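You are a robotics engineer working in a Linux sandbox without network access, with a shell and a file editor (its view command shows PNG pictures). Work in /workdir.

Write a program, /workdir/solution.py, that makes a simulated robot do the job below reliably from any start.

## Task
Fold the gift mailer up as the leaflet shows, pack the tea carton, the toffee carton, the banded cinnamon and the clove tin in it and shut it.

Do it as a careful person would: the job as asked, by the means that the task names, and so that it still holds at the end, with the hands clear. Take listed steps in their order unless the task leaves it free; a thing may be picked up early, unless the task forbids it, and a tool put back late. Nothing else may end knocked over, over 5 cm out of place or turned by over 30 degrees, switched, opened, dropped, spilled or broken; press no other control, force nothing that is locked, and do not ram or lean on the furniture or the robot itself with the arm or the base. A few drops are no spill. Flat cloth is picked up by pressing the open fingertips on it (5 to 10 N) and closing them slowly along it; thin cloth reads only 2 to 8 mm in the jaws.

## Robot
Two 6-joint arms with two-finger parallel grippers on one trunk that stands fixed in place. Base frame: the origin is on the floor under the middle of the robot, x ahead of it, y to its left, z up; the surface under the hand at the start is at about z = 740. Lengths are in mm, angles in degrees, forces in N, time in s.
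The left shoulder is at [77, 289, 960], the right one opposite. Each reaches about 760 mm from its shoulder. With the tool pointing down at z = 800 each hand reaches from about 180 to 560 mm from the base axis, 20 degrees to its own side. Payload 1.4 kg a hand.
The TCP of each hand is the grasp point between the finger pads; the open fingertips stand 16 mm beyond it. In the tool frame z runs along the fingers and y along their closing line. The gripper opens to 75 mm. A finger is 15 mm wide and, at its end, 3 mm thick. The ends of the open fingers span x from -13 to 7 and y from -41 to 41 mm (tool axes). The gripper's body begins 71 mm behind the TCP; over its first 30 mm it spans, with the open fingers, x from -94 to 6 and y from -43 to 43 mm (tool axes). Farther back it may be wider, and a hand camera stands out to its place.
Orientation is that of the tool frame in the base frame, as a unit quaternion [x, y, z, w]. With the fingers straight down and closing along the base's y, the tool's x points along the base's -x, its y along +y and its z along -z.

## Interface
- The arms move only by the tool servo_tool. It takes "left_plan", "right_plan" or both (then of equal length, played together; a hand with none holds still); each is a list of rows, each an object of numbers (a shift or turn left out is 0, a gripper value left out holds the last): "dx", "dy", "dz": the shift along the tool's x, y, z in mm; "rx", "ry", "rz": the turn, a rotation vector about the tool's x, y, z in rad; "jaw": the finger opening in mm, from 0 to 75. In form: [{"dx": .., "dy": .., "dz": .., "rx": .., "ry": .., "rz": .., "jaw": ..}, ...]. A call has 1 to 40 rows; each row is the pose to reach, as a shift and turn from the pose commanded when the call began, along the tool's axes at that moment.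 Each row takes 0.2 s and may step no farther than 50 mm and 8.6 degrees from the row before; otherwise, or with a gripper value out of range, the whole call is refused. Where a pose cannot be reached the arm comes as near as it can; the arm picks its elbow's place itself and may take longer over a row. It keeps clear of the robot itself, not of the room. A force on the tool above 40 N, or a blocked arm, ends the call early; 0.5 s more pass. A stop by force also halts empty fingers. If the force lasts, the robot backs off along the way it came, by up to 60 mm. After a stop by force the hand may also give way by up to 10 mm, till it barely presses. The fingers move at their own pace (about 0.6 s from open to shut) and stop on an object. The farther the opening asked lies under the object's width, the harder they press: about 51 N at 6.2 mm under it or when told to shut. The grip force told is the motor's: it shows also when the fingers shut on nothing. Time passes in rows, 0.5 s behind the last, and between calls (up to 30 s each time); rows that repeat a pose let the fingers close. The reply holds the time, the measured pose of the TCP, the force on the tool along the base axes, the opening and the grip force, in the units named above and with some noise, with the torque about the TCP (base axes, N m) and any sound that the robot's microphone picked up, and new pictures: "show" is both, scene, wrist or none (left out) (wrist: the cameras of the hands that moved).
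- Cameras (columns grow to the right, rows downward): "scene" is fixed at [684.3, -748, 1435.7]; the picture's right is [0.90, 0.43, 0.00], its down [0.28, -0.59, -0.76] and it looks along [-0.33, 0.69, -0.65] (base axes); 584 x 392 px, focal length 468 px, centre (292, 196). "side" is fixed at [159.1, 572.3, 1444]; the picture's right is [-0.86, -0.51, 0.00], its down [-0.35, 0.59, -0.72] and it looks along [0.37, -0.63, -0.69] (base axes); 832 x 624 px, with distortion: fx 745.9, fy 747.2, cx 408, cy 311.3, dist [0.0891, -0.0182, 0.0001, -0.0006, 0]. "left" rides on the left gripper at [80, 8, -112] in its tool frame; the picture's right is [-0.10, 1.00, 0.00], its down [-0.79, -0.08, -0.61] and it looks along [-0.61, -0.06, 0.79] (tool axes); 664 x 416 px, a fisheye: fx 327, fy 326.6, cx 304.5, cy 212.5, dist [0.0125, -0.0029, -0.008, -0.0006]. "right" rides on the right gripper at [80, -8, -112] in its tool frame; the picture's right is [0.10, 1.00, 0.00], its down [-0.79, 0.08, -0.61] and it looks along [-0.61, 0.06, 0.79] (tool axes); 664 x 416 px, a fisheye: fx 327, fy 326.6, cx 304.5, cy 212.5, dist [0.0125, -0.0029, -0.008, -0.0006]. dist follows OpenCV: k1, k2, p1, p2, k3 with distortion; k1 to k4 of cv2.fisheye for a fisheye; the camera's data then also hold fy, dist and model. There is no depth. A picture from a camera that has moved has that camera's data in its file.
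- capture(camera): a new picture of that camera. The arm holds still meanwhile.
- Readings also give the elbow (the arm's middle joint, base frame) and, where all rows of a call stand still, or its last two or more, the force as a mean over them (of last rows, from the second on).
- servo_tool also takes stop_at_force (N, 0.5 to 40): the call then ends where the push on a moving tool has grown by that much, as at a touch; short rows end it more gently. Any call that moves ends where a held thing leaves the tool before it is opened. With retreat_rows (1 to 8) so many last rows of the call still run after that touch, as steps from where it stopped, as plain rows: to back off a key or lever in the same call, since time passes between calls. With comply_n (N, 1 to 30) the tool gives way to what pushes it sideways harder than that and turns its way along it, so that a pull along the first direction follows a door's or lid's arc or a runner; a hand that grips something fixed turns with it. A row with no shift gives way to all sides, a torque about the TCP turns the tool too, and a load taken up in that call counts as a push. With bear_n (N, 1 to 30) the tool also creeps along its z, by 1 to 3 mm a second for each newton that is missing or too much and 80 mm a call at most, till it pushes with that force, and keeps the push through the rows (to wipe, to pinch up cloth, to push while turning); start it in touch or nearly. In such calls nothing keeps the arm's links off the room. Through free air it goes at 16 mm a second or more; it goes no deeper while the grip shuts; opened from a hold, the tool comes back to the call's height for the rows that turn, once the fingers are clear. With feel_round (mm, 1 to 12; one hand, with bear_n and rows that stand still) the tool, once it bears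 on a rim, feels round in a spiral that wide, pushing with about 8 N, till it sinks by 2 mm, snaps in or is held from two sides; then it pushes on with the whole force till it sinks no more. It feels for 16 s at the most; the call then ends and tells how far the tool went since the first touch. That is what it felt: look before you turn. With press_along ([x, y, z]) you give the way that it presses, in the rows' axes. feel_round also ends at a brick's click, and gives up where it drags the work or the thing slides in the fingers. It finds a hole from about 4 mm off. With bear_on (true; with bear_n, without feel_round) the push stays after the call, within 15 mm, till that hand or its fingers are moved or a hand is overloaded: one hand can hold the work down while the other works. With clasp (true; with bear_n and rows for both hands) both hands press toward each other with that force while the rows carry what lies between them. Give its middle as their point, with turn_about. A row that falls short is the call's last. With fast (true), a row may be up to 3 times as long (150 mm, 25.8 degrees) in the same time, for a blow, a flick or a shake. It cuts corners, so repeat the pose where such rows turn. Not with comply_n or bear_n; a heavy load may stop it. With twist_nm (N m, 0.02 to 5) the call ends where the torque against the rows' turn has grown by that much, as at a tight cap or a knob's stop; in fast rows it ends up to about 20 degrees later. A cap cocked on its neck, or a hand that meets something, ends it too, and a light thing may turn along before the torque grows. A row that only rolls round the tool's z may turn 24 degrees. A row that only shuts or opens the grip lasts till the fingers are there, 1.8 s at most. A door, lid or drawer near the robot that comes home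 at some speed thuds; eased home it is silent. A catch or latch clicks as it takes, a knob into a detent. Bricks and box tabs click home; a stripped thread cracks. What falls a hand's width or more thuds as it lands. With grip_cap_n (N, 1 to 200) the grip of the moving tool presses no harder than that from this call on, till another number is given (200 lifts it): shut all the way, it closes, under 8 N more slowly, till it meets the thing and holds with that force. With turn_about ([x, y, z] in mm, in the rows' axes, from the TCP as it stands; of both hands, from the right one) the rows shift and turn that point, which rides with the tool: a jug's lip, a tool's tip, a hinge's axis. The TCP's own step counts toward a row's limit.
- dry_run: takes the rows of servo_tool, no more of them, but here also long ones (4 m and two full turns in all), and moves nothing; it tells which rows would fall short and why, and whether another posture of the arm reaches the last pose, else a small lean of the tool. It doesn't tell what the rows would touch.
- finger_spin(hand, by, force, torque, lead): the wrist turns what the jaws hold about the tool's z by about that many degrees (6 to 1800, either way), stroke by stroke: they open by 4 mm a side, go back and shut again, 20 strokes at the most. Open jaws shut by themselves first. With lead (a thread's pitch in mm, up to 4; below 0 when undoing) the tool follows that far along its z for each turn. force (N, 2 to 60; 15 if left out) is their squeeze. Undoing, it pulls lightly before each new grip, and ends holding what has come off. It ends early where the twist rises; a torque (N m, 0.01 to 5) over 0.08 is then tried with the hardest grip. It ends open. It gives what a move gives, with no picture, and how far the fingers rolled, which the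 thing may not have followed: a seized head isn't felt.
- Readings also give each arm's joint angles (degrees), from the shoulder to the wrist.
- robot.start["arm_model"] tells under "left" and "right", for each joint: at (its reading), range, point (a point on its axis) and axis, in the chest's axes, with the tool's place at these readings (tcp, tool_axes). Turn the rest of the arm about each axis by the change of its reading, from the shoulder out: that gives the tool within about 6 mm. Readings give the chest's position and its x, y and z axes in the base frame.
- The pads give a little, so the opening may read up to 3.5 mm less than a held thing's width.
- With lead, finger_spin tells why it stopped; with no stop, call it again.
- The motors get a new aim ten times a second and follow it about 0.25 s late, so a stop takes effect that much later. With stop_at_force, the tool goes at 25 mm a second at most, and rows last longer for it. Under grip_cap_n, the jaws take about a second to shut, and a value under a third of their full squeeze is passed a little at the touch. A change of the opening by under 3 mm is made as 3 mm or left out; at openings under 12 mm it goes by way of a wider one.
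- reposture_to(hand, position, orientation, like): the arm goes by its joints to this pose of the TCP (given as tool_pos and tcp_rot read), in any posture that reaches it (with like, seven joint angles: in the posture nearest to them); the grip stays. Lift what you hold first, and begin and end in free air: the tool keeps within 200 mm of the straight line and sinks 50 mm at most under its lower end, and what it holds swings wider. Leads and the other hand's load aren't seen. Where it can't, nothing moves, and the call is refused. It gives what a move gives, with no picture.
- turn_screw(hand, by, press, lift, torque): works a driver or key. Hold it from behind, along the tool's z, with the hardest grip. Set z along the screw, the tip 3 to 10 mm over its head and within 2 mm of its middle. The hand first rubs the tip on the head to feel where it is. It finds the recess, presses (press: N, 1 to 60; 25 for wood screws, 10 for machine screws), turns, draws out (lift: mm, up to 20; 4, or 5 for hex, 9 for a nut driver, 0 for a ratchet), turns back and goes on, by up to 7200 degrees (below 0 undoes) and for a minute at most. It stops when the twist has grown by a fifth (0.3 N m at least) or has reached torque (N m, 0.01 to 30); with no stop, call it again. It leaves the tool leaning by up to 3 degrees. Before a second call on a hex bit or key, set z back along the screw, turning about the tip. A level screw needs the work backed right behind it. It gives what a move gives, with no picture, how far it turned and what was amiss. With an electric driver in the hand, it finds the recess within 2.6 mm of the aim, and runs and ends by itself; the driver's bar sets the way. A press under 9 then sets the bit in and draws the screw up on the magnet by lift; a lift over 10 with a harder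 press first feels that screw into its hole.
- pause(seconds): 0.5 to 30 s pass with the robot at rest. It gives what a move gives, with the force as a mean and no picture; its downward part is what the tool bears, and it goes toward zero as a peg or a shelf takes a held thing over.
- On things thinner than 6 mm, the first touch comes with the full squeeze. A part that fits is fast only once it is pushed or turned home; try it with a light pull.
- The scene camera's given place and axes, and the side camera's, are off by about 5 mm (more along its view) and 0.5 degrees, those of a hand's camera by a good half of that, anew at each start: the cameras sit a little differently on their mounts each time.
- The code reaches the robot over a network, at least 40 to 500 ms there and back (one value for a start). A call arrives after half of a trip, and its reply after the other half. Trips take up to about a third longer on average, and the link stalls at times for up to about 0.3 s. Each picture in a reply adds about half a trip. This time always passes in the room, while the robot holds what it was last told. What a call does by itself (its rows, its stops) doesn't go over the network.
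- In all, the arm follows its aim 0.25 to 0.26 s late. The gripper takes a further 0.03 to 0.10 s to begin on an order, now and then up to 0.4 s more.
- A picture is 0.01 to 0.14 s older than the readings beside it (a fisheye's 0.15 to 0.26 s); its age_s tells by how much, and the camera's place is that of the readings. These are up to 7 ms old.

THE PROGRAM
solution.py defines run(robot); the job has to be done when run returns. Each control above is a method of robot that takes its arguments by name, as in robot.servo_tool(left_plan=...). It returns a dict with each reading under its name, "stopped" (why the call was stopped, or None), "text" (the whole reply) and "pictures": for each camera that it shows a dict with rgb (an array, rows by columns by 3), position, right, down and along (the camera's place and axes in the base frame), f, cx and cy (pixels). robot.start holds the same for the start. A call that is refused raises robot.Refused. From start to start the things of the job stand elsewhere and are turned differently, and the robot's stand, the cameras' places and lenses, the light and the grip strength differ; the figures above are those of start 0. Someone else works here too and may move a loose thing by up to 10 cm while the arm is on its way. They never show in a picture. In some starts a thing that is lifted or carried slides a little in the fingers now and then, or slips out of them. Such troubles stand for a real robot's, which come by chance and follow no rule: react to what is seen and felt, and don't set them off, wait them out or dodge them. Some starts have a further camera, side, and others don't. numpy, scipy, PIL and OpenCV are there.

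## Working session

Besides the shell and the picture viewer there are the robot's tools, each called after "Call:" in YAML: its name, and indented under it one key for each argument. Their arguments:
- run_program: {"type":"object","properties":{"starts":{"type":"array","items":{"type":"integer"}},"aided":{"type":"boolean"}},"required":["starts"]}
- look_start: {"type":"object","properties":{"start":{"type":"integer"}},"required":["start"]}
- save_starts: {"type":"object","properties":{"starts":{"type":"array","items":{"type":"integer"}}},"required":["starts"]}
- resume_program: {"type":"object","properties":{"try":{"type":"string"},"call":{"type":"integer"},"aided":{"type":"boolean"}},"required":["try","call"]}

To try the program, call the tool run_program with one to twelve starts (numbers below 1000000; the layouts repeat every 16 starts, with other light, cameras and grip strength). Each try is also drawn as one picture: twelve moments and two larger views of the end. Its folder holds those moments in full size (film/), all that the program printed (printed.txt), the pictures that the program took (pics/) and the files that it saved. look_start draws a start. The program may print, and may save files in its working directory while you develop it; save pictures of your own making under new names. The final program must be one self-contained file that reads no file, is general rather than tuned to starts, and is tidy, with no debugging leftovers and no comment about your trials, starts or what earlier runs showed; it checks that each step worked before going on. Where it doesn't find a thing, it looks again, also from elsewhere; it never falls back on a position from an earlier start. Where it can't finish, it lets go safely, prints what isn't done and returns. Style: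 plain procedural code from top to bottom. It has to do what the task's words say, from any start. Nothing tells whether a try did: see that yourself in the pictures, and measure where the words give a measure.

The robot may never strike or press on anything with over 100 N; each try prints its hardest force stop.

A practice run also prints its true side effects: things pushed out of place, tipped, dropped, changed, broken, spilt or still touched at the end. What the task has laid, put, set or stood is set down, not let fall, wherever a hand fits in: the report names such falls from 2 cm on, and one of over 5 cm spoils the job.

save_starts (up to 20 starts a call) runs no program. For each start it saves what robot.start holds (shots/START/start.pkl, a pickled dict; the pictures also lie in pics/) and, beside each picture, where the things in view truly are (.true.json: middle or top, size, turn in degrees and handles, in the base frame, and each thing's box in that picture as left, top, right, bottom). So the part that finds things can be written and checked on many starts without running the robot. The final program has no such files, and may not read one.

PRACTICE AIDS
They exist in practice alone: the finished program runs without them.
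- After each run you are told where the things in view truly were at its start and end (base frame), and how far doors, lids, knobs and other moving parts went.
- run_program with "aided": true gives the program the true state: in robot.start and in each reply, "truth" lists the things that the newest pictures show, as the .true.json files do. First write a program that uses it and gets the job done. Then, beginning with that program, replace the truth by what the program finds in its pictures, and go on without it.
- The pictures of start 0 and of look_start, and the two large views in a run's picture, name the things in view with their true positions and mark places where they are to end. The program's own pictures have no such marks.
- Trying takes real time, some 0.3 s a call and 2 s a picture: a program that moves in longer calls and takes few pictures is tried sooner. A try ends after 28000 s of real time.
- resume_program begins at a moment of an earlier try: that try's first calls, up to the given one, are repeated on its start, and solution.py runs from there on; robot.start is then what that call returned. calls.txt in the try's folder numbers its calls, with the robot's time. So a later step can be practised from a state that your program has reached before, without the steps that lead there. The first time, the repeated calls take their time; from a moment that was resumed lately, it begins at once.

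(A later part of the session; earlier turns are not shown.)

View /tmp/g.png

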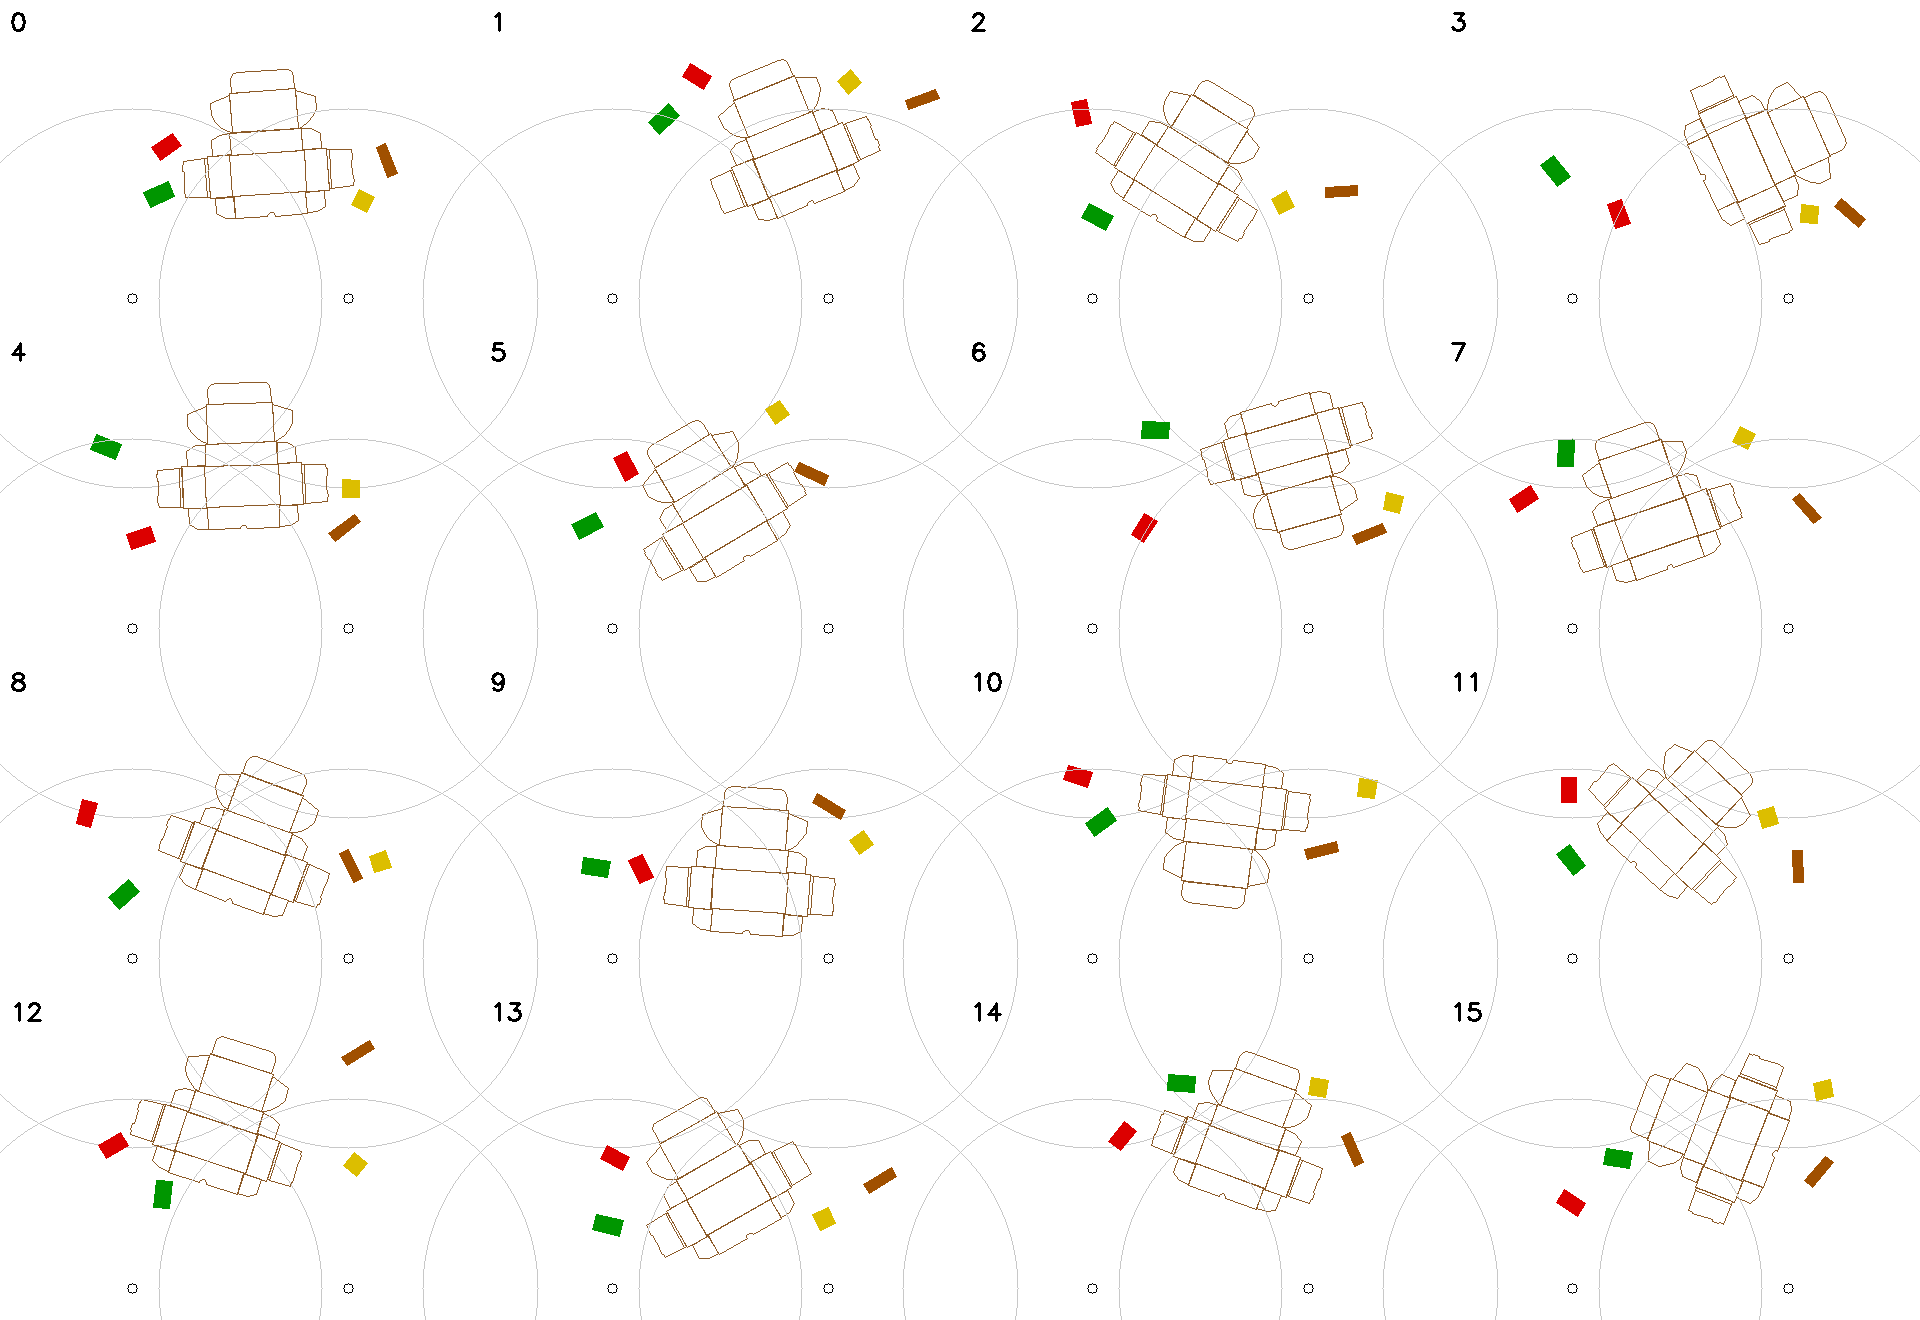

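```bash
cd /workdir && cat parts/10_model.py parts/20_see.py
```

```text
import re

import cv2
import numpy as np
from scipy.ndimage import gaussian_filter, gaussian_filter1d, map_coordinates
from scipy.spatial.transform import Rotation

TABLE = 740.0
CARD = 2.8
X, Y, Z = np.eye(3)
SIDE = {"left": 1, "right": -1}
OTHER = {"left": "right", "right": "left"}


def unit(vector):
    return vector / (np.linalg.norm(vector, axis=-1, keepdims=True) + 1e-12)


def dot(a, b):
    return np.sum(a * b, axis=-1)


def turn(axis, degrees):
    x, y, z = axis
    cross = np.array([[0, -z, y], [z, 0, -x], [-y, x, 0]])
    angle = np.radians(degrees)
    return np.eye(3) + np.sin(angle) * cross + (1 - np.cos(angle)) * cross @ cross


def wrap(degrees, period=360):
    return (degrees + period / 2) % period - period / 2


# ---------------------------------------------------------------- the arms

JOINT_POINTS = np.array([[60, 0, 960], [80, 0, 960], [80, 0, 1224], [325, 0, 1284],
                         [325, 0, 1210], [325, 0, 1174.0]]) - 300 * Y
JOINT_AXES = np.array([Z, Y, Y, Y, -X, -Z])
JOINT_ZERO = np.array([0, 0, 90, 90, 90, 0.0])
JOINT_LOW = np.array([-148, -88, 2, -88, 2, -118.0])
JOINT_HIGH = np.array([173, 118, 175, 88, 178, 118.0])
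TOOL_ZERO = np.array([281, -300, 1043.7])
TOOL_DOWN = np.diag([-1, 1, -1.0])


def forward(hand, joints):
    """TCP, tool axes, and a point on and the direction of each joint's axis."""
    rot, shift, points, axes = np.eye(3), np.zeros(3), [], []
    for point, axis, angle in zip(JOINT_POINTS, JOINT_AXES, joints - JOINT_ZERO):
        points.append(rot @ point + shift)
        axes.append(rot @ axis)
        step = turn(axis, angle)
        shift = shift + rot @ (point - step @ point)
        rot = rot @ step
    mirror = np.diag([1, -SIDE[hand], 1])
    return (mirror @ (rot @ TOOL_ZERO + shift), mirror @ rot @ TOOL_DOWN @ mirror,
            np.array(points) @ mirror, -SIDE[hand] * np.array(axes) @ mirror)


def inverse(hand, position, rot):
    """Joint angles for a tool pose, and the room left to the nearest limit."""
    mirror = np.diag([1, -SIDE[hand], 1])
    position, rot = mirror @ position, mirror @ rot @ mirror
    wrist = position - 166.3 * rot[:, 2] - 44 * rot[:, 0] - JOINT_POINTS[0]
    swing = np.degrees(np.arctan2(wrist[1], wrist[0]))
    rot = turn(Z, -swing) @ rot
    pitch = np.arctan2(-rot[0, 2], -rot[2, 2])
    lean = -np.degrees(np.arcsin(np.clip(rot[1, 2], -1, 1)))
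    rest = (turn(Y, np.degrees(pitch)) @ turn(-X, lean)).T @ rot @ TOOL_DOWN
    out = np.hypot(wrist[0], wrist[1]) - 20 + 74 * np.sin(pitch)
    up = wrist[2] + 74 * np.cos(pitch)
    upper, fore, span = 264, np.hypot(245, 60), np.hypot(out, up)
    bend = np.arccos(np.clip((span**2 - upper**2 - fore**2) / (2 * upper * fore), -1, 1))
    shoulder = np.arctan2(out, up) - np.arctan2(fore * np.sin(bend), upper + fore * np.cos(bend))
    elbow = bend + np.arctan2(60, 245)
    joints = np.r_[swing, np.degrees([shoulder, elbow, pitch + np.pi - shoulder - elbow]),
                   90 + lean, -np.degrees(np.arctan2(rest[1, 0], rest[0, 0]))]
    return joints, min((joints - JOINT_LOW).min(), (JOINT_HIGH - joints).min(),
                       upper + fore - span)


# -------------------------------------------------------------- the mailer
# Its own axes: x from the front wall to the lid, y to the left, z up.

def mirrored(half):
    return half + [(x, -y) for x, y in half[::-1]]


def lay_out_panels():
    """Each panel's parent, its way out from its crease, that crease's place, and its outline."""
    panels = {
        "base": (None, X, 0, mirrored([(-56.5, 103.2), (56.5, 103.2)])),
        "front": ("base", -X, 56.5, mirrored(
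            [(-56.5, 100), (-119.2, 100), (-119.2, 10), (-113, 8), (-109.5, 3)])),
        "back": ("base", X, 56.5, mirrored([(56.5, 100), (119.5, 100)])),
        "lid": ("back", X, 119.5, mirrored([(119.5, 92), (229.5, 92)])),
        "tuck": ("lid", X, 229.5, mirrored(
            [(229.5, 87.8), (264, 87.8), (275, 85), (283.5, 77), (286.3, 66)])),
    }
    ear = np.array([(59, 100), (59, 152), (102, 152), (115.6, 128), (117, 100)])
    wing = [(120, 92), (124.4, 104.4), (135, 120.3), (152, 135.4), (171, 146), (204, 146),
            (223.6, 92)]
    inner = [(54, 173), (51, 233.7), (41, 233.7), (39, 236.5), (21, 236.5), (19, 233.7)]
    for side, sign in SIDE.items():
        for name, parent, crease, outline in [
            ("front ear", "front", 100, ear * (-1, 1)),
            ("back ear", "back", 100, ear),
            ("wing", "lid", 92, wing),
            ("outer", "base", 103.2,
             [(58.2, 103.2), (58.2, 166.3), (-58.2, 166.3), (-58.2, 103.2)]),
            ("top", side + " outer", 166.3, [(54, 166.3), (54, 173), (-54, 173), (-54, 166.3)]),
            ("inner", side + " top", 173, inner + [(-x, y) for x, y in inner[::-1]]),
        ]:
            panels[f"{side} {name}"] = (parent, sign * Y, crease, np.array(outline) * (1, sign))
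    return panels


PANELS = lay_out_panels()
NAMES = list(PANELS)
PARENTS = [NAMES.index(panel[0]) if panel[0] else -1 for panel in PANELS.values()]
SLOTS = [np.array([(18.3, 94.3), (41.7, 94.3), (41.7, 98.7), (18.3, 98.7)]) * (a, b)
         for a in (1, -1) for b in (1, -1)]


def draw_blank():
    """The flat blank as a map of panel numbers, two cells a millimetre."""
    chart = np.full((1200, 1200), -1, np.int16)
    shapes = [(panel[3], number) for number, panel in enumerate(PANELS.values())]
    for outline, number in shapes + [(slot, -1) for slot in SLOTS]:
        cv2.fillPoly(chart, [np.int32(np.round(np.array(outline) * 2 + 600))], number)
    return chart


BLANK = draw_blank()


def panel_at(flat):
    cell = np.clip(np.round(flat[..., :2] * 2 + 600), 0, 1199).astype(int)
    return BLANK[cell[..., 1], cell[..., 0]]


def sample_edges():
    """Points along all edges: panel, place, outward normal, and whether it is a crease."""
    rows = []
    shapes = [(panel[3], number) for number, panel in enumerate(PANELS.values())]
    for outline, number in shapes + [(slot, 0) for slot in SLOTS]:
        corners = np.c_[np.array(outline, float), np.zeros(len(outline))]
        for a, b in zip(corners, np.roll(corners, -1, axis=0)):
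            count = int(np.linalg.norm(b - a) / 4)
            for point in a + np.outer((np.arange(count) + 0.5) / max(count, 1), b - a):
                normal = unit(np.cross(b - a, Z))
                if panel_at(point - 1.5 * normal) != number:
                    normal = -normal
                beyond = panel_at(point + 1.5 * normal)
                if beyond < 0 or PARENTS[beyond] != number:
                    rows.append((number, point, normal, beyond >= 0 and beyond == PARENTS[number]))
    return [np.array(column) for column in zip(*rows)]


def sample_rims():
    """Points round each panel, close enough for its outline to bend in a fisheye picture."""
    rows = []
    for number, panel in enumerate(PANELS.values()):
        corners = np.c_[np.array(panel[3], float), np.zeros(len(panel[3]))]
        for a, b in zip(corners, np.roll(corners, -1, axis=0)):
            count = 1 + int(np.linalg.norm(b - a) / 30)
            rows += [(number, point) for point in np.linspace(a, b, count, endpoint=False)]
    return [np.array(column) for column in zip(*rows)]


EDGE_PANEL, EDGE_POINT, EDGE_NORMAL, EDGE_CREASE = sample_edges()
RIM_PANEL, RIM_POINT = sample_rims()

# What is estimated: the mailer's place, its creases, and the errors of joints and cameras.
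PLACE = slice(0, 3)
CREASE = {name: 2 + number for number, name in enumerate(NAMES) if number}
BUILD = {"left": slice(19, 32), "right": slice(32, 45)}
PLAY = {"left": slice(45, 51), "right": slice(51, 57)}
MOUNT = {"left": slice(57, 63), "right": slice(63, 69), "scene": slice(69, 75),
         "side": slice(75, 81)}


def panel_frames(values):
    """For each panel the turn and shift that take the flat blank to the room."""
    rots = [turn(Z, values[2])]
    shifts = [np.array([values[0], values[1], TABLE + CARD / 2])]
    for name, parent in zip(NAMES[1:], PARENTS[1:]):
        out, crease = PANELS[name][1:3]
        step = turn((out[1], -out[0], 0), values[CREASE[name]])
        shifts.append(shifts[parent] + rots[parent] @ (out - step @ out) * crease)
        rots.append(rots[parent] @ step)
    return np.array(rots), np.array(shifts)


def card_hits(frames, eye, points):
    """How far from the eye each ray through the points meets each panel (inf for a miss)."""
    rots, shifts = frames
    eyes = np.einsum("kji,kj->ki", rots, eye - shifts)[:, None]
    rays = np.einsum("kji,nj->kni", rots, unit(points - eye))
    far = -eyes[..., 2] / (rays[..., 2] + 1e-9)
    hit = panel_at(eyes + far[..., None] * rays) == np.arange(len(NAMES))[:, None]
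    return np.where(hit & (far > 0), far, np.inf)


# ------------------------------------------------------------------ seeing

CARD_HUE = np.array([0.07, 0.085])
TABLE_HUE = np.array([-0.135, 0.015])
JOINT_PLAY = np.array([0.1, 0.12, 0.12, 0.25, 0.25, 0.25])
BACKLASH = np.array([0.17, 0.08, 0.06, 0.06, 0.1, 0.06])
belief = {}
arms = {}


def start_belief():
    build = [1, 1.5, 1.5, 2.5, 1.5, 1.5, 5, 5, 5, 3, 3, 0.7, 0.7]
    spread = np.r_[300, 300, 90, np.full(16, 0.2), build, build, JOINT_PLAY, JOINT_PLAY,
                   np.tile([2.5, 2.5, 4, 0.35, 0.35, 0.35], 2), np.tile([5, 5, 8, 0.5, 0.5, 0.5], 2)]
    belief.update(values=np.zeros(len(spread)), cover=np.diag(spread**2))


def assume(index, value, spread):
    """Forget what was known of some estimates and start them anew."""
    belief["values"][index] = value
    belief["cover"][index, :] = belief["cover"][:, index] = 0
    doubt(index, spread)


def doubt(index, spread):
    index = np.arange(len(belief["values"]))[index]
    belief["cover"][index, index] += np.square(spread)


def true_tool(hand, joints, values):
    """Where the tool really is: the joints' zeros, the arm's seat and its links are all off."""
    error = values[BUILD[hand]]
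    position, rot, points, axes = forward(hand, joints + error[:6] + values[PLAY[hand]])
    slides = np.vstack([X, Y, Z, unit(points[2] - points[1]), unit(points[3] - points[2])])
    seat = turn(X, error[11]) @ turn(Y, error[12])
    position = points[0] + seat @ (position + error[6:11] @ slides - points[0])
    return position, seat @ rot, points, axes, slides


def take_view(name, picture):
    """A picture with its hue, its masks of card and table, and the joints behind it."""
    rgb = gaussian_filter(picture["rgb"].astype(np.float32), (0.7, 0.7, 0))
    light = rgb.sum(axis=2) + 20
    hue = (rgb[..., :2] - rgb[..., 1:]) / light[..., None]
    card = (np.linalg.norm(hue - CARD_HUE, axis=2) < 0.045) & (light > 80)
    table = np.linalg.norm(hue - TABLE_HUE, axis=2) < 0.06
    view = dict(picture, name=name, hue=hue, light=light, card=np.uint8(card), table=np.uint8(table))
    if name in SIDE:
        arm = arms[name]
        view.update(read=forward(name, arm["read"]), joints=arm["read"] - arm["way"] * BACKLASH)
    return view


def true_camera(view, values):
    """A camera's place and axes, with the estimated errors taken out."""
    name = view["name"]
    eye, axes = np.array(view["position"]), np.c_[view["right"], view["down"], view["along"]]
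    if name in SIDE:
        position, rot = true_tool(name, view["joints"], values)[:2]
        change = rot @ view["read"][1].T
        eye, axes = position + change @ (eye - view["read"][0]), change @ axes
    error = values[MOUNT[name]]
    return eye + axes @ error[:3], axes @ Rotation.from_rotvec(np.radians(error[3:])).as_matrix()


def project(view, camera, points):
    local = (points - camera[0]) @ camera[1]
    radius = np.hypot(local[..., 0], local[..., 1]) + 1e-9
    angle = np.arctan2(radius, local[..., 2])
    k = view.get("dist", np.zeros(5))
    if view.get("model") == "fisheye":
        bent = np.minimum(angle, 1.3) * np.polyval(np.r_[k[::-1], 1], np.minimum(angle, 1.3)**2)
    else:
        bent = np.tan(np.minimum(angle, 0.9))
        bent = bent * (1 + k[0] * bent**2 + k[1] * bent**4)
    focal = np.array([view["f"], view.get("fy", view["f"])])
    return local[..., :2] * (bent / radius)[..., None] * focal + (view["cx"], view["cy"])


def read(image, pixels, order=1):
    return map_coordinates(image, [pixels[..., 1], pixels[..., 0]], order=order,
                           output=np.float32, cval=0)


def visible_edges(values, eye):
    """The mailer's edge points in sight: panel, place, way across, and what lies behind."""
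    frames = rots, shifts = panel_frames(values)
    rot = rots[EDGE_PANEL]
    points = np.einsum("nij,nj->ni", rot, EDGE_POINT) + shifts[EDGE_PANEL]
    normal, face = np.einsum("nij,nj->ni", rot, EDGE_NORMAL), rot[:, :, 2]
    ray = unit(points - eye)
    across = unit(np.cross(np.cross(face, normal), ray))
    across *= np.sign(dot(across, normal))[:, None]
    hidden = card_hits(frames, eye, points).min(axis=0) < dot(points - eye, ray) - 5
    free = np.isinf(card_hits(frames, eye, points + 4 * across).min(axis=0)) & ~EDGE_CREASE
    skin = np.where(free | (dot(normal, ray) > 0), np.sign(dot(across, face)), 0)
    skin = np.where(EDGE_CREASE, -np.sign(dot(face, ray)), skin)
    points = points + face * (skin * CARD / 2)[:, None]
    return EDGE_PANEL[~hidden], points[~hidden], across[~hidden], free[~hidden]


def match_edges(view, values, reach):
    """Find the edges within reach pixels of where they are expected; the misses are in mm."""
    camera = true_camera(view, values)
    panel, points, across, free = visible_edges(values, camera[0])
    pixels = project(view, camera, points)
    way = project(view, camera, points + across) - pixels
    scale = np.linalg.norm(way, axis=1) + 1e-9
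    steps = np.arange(-reach - 5, reach + 5.1, 0.5)
    lines = pixels[:, None] + steps[:, None] * unit(way)[:, None]
    card, table = read(view["card"], lines, 0), read(view["table"], lines, 0)
    inside = np.maximum(card[:, :-20], card[:, 4:-16])
    red = read(view["hue"][..., 0], lines)
    rim = (red[:, 7:-13] - red[:, 13:-7]) * inside * np.maximum(table[:, 20:], table[:, 16:-4])
    shade = np.log(read(view["light"], lines) + 1)
    line = gaussian_filter1d(np.abs(shade[:, 8:-12] - shade[:, 12:-8]), 3, axis=1)
    line *= inside * np.maximum(card[:, 20:], card[:, 16:-4]) * (reach <= 6)
    strength = np.where(free[:, None], rim / 0.07, line / 0.04)
    best = strength.argmax(axis=1)
    near = np.abs(np.arange(strength.shape[1]) - best[:, None]) <= 4
    weight = near * np.maximum(strength - 0.6 * strength.max(axis=1, keepdims=True), 0)
    miss = weight @ steps[10:-10] / (weight.sum(axis=1) + 1e-9) / scale
    found = (strength.max(axis=1) > 1) & (best > 0) & (best < strength.shape[1] - 1)
    noise = np.where(free, 0.4, 1.2) + 1 / scale
    return panel[found], points[found], across[found], miss[found], noise[found], scale[found]


def sensitivity(view, values, points, across, panel=None):
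    """How far the points seem to shift across their edges for a unit of each estimate."""
    def lever(point, axis):
        return np.radians(dot(across, np.cross(axis, points - point)))

    name = view["name"]
    table = np.zeros((len(points), len(values)))
    eye, axes = true_camera(view, values)
    table[:, MOUNT[name]] = -np.c_[across @ axes, np.transpose([lever(eye, a) for a in axes.T])]
    if panel is None:
        return table
    if name in SIDE:
        pivots, axes, slides = true_tool(name, view["joints"], values)[2:]
        table[:, PLAY[name]] = -np.transpose([lever(*joint) for joint in zip(pivots, axes)])
        table[:, BUILD[name]] = np.c_[table[:, PLAY[name]], -across @ slides.T,
                                      -lever(pivots[0], X), -lever(pivots[0], Y)]
    rots, shifts = panel_frames(values)
    table[:, PLACE] = np.c_[across[:, :2], lever(shifts[0], Z)]
    chain = panel.copy()
    while chain.max(initial=0) > 0:
        for number in np.unique(chain[chain > 0]):
            out, crease = PANELS[NAMES[number]][1:3]
            swing = lever(rots[number] @ out * crease + shifts[number],
                          rots[number] @ np.cross(out, Z))
            table[chain == number, CREASE[NAMES[number]]] = swing[chain == number]
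        chain = np.where(chain > 0, np.take(PARENTS, chain), 0)
    return table


def cover_score(view, camera, values):
    """How much more card than table lies inside the mailer's outline, in square mm."""
    rots, shifts = panel_frames(values)
    points = np.einsum("nij,nj->ni", rots[RIM_PANEL], RIM_POINT) + shifts[RIM_PANEL]
    corners = np.int32(np.round(project(view, camera, points) * 16))
    mask = np.zeros(view["card"].shape, np.uint8)
    for number in range(len(NAMES)):
        cv2.fillPoly(mask, [corners[RIM_PANEL == number]], 255, shift=4)
    scale = view["f"] / np.linalg.norm(camera[0] - at(0, 0, 0))
    return (cv2.countNonZero(mask & view["card"]) - cv2.countNonZero(mask & view["table"])) / scale**2


def fit_outline(views):
    """Move the much doubted estimates till the mailer's outline covers the card that is seen."""
    start, spread = belief["values"].copy(), np.sqrt(np.diag(belief["cover"]))
    loose = np.flatnonzero(spread[:len(NAMES) + 2] > 3.5)
    cameras = [true_camera(view, start) for view in views]

    def score(values):
        return (sum(cover_score(view, camera, values) for view, camera in zip(views, cameras))
                - 25 * np.sum(((values - start) / spread)**2))

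    best = start
    for size in (0.8, 0.5, 0.3, 0.2, 0.1, 0.1):
        for index in loose:
            trials = best + np.outer(np.arange(-3, 4) * size * spread[index],
                                     np.arange(len(best)) == index)
            best = max(trials, key=score)
    return best


def fit_views(views, reaches=(12, 6, 4, 3, 3)):
    """Improve the belief by the edges in these views."""
    prior, values = np.linalg.inv(belief["cover"]), fit_outline(views)
    for reach in reaches:
        found = [match_edges(view, values, reach) for view in views]
        table = np.vstack([sensitivity(view, values, points, across, panel)
                           for view, (panel, points, across, *_) in zip(views, found)])
        miss, noise, scale = (np.concatenate(column) for column in list(zip(*found))[3:])
        step = np.zeros(len(values))
        for width in (reach / 2, reach / 4, reach / 5):
            weight = 1 / (1 + ((miss - table @ step) * scale / width)**2) / (2 * noise)**2
            known = prior + table.T @ (table * weight[:, None])
            step = np.linalg.solve(known, table.T @ (weight * miss)
                                   + prior @ (belief["values"] - values))
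        values += step
    belief.update(values=values, cover=np.linalg.inv(known))
    return len(miss), np.median(np.abs(miss - table @ step) * scale)


def measure(table, miss, noise):
    """Improve the belief by measurements with these sensitivities."""
    cover = belief["cover"]
    gain = cover @ table.T @ np.linalg.inv(table @ cover @ table.T + noise**2 * np.eye(len(miss)))
    belief.update(values=belief["values"] + gain @ miss, cover=cover - gain @ table @ cover)


def find_fingertip(brightness, pixel):
    """The middle of the topmost part of the dark finger near a pixel."""
    column, row = np.int32(pixel) - (28, 32)
    patch = brightness[row:row + 58, column:column + 57].astype(float)
    dark, light = np.percentile(patch[-8:], 10), np.percentile(patch[:24], 25)
    share = np.clip((light - patch) / (light - dark + 1e-6) * 2 - 0.5, 0, 1)
    solid = cv2.morphologyEx(np.uint8(share > 0.5), cv2.MORPH_OPEN, np.ones((3, 3)))
    count, labels = cv2.connectedComponents(solid)
    if count < 2 or light < dark + 25:
        return None
    finger = labels == np.bincount(labels[-1], minlength=count)[1:].argmax() + 1
    if finger[:3].any() or not 120 < finger.sum() < 1600:
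        return None
    share *= cv2.dilate(np.uint8(finger), np.ones((5, 5)))
    above = np.cumsum(share.sum(axis=1)) - share.sum(axis=1)
    share *= np.clip((30 - above) / (share.sum(axis=1) + 1e-6), 0, 1)[:, None]
    return np.tensordot(np.indices(share.shape)[::-1], share) / share.sum() + (column, row)


def fit_fingertips(views):
    """Learn how a hand's camera sits from the open fingertips, which are dark in all its views."""
    view, values = views[-1], belief["values"]
    brightness = np.max([view["rgb"] for view in views], axis=(0, 3))
    position, rot = true_tool(view["name"], view["joints"], values)[:2]
    camera = true_camera(view, values)
    tables, misses = [], []
    for point in position + np.array([[5, -38.9, 15], [5, 38.9, 15]]) @ rot.T:
        pixel = project(view, camera, point)
        seen = find_fingertip(brightness, pixel)
        if seen is None:
            return False
        across = aim(point - camera[0], camera[1][:, 0]).T[:2]
        misses.append(np.linalg.solve((project(view, camera, point + across) - pixel).T,
                                      seen - pixel))
        tables.append(sensitivity(view, values, np.array([point, point]), across))
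    measure(np.vstack(tables), np.concatenate(misses), 0.3)
    return True
```

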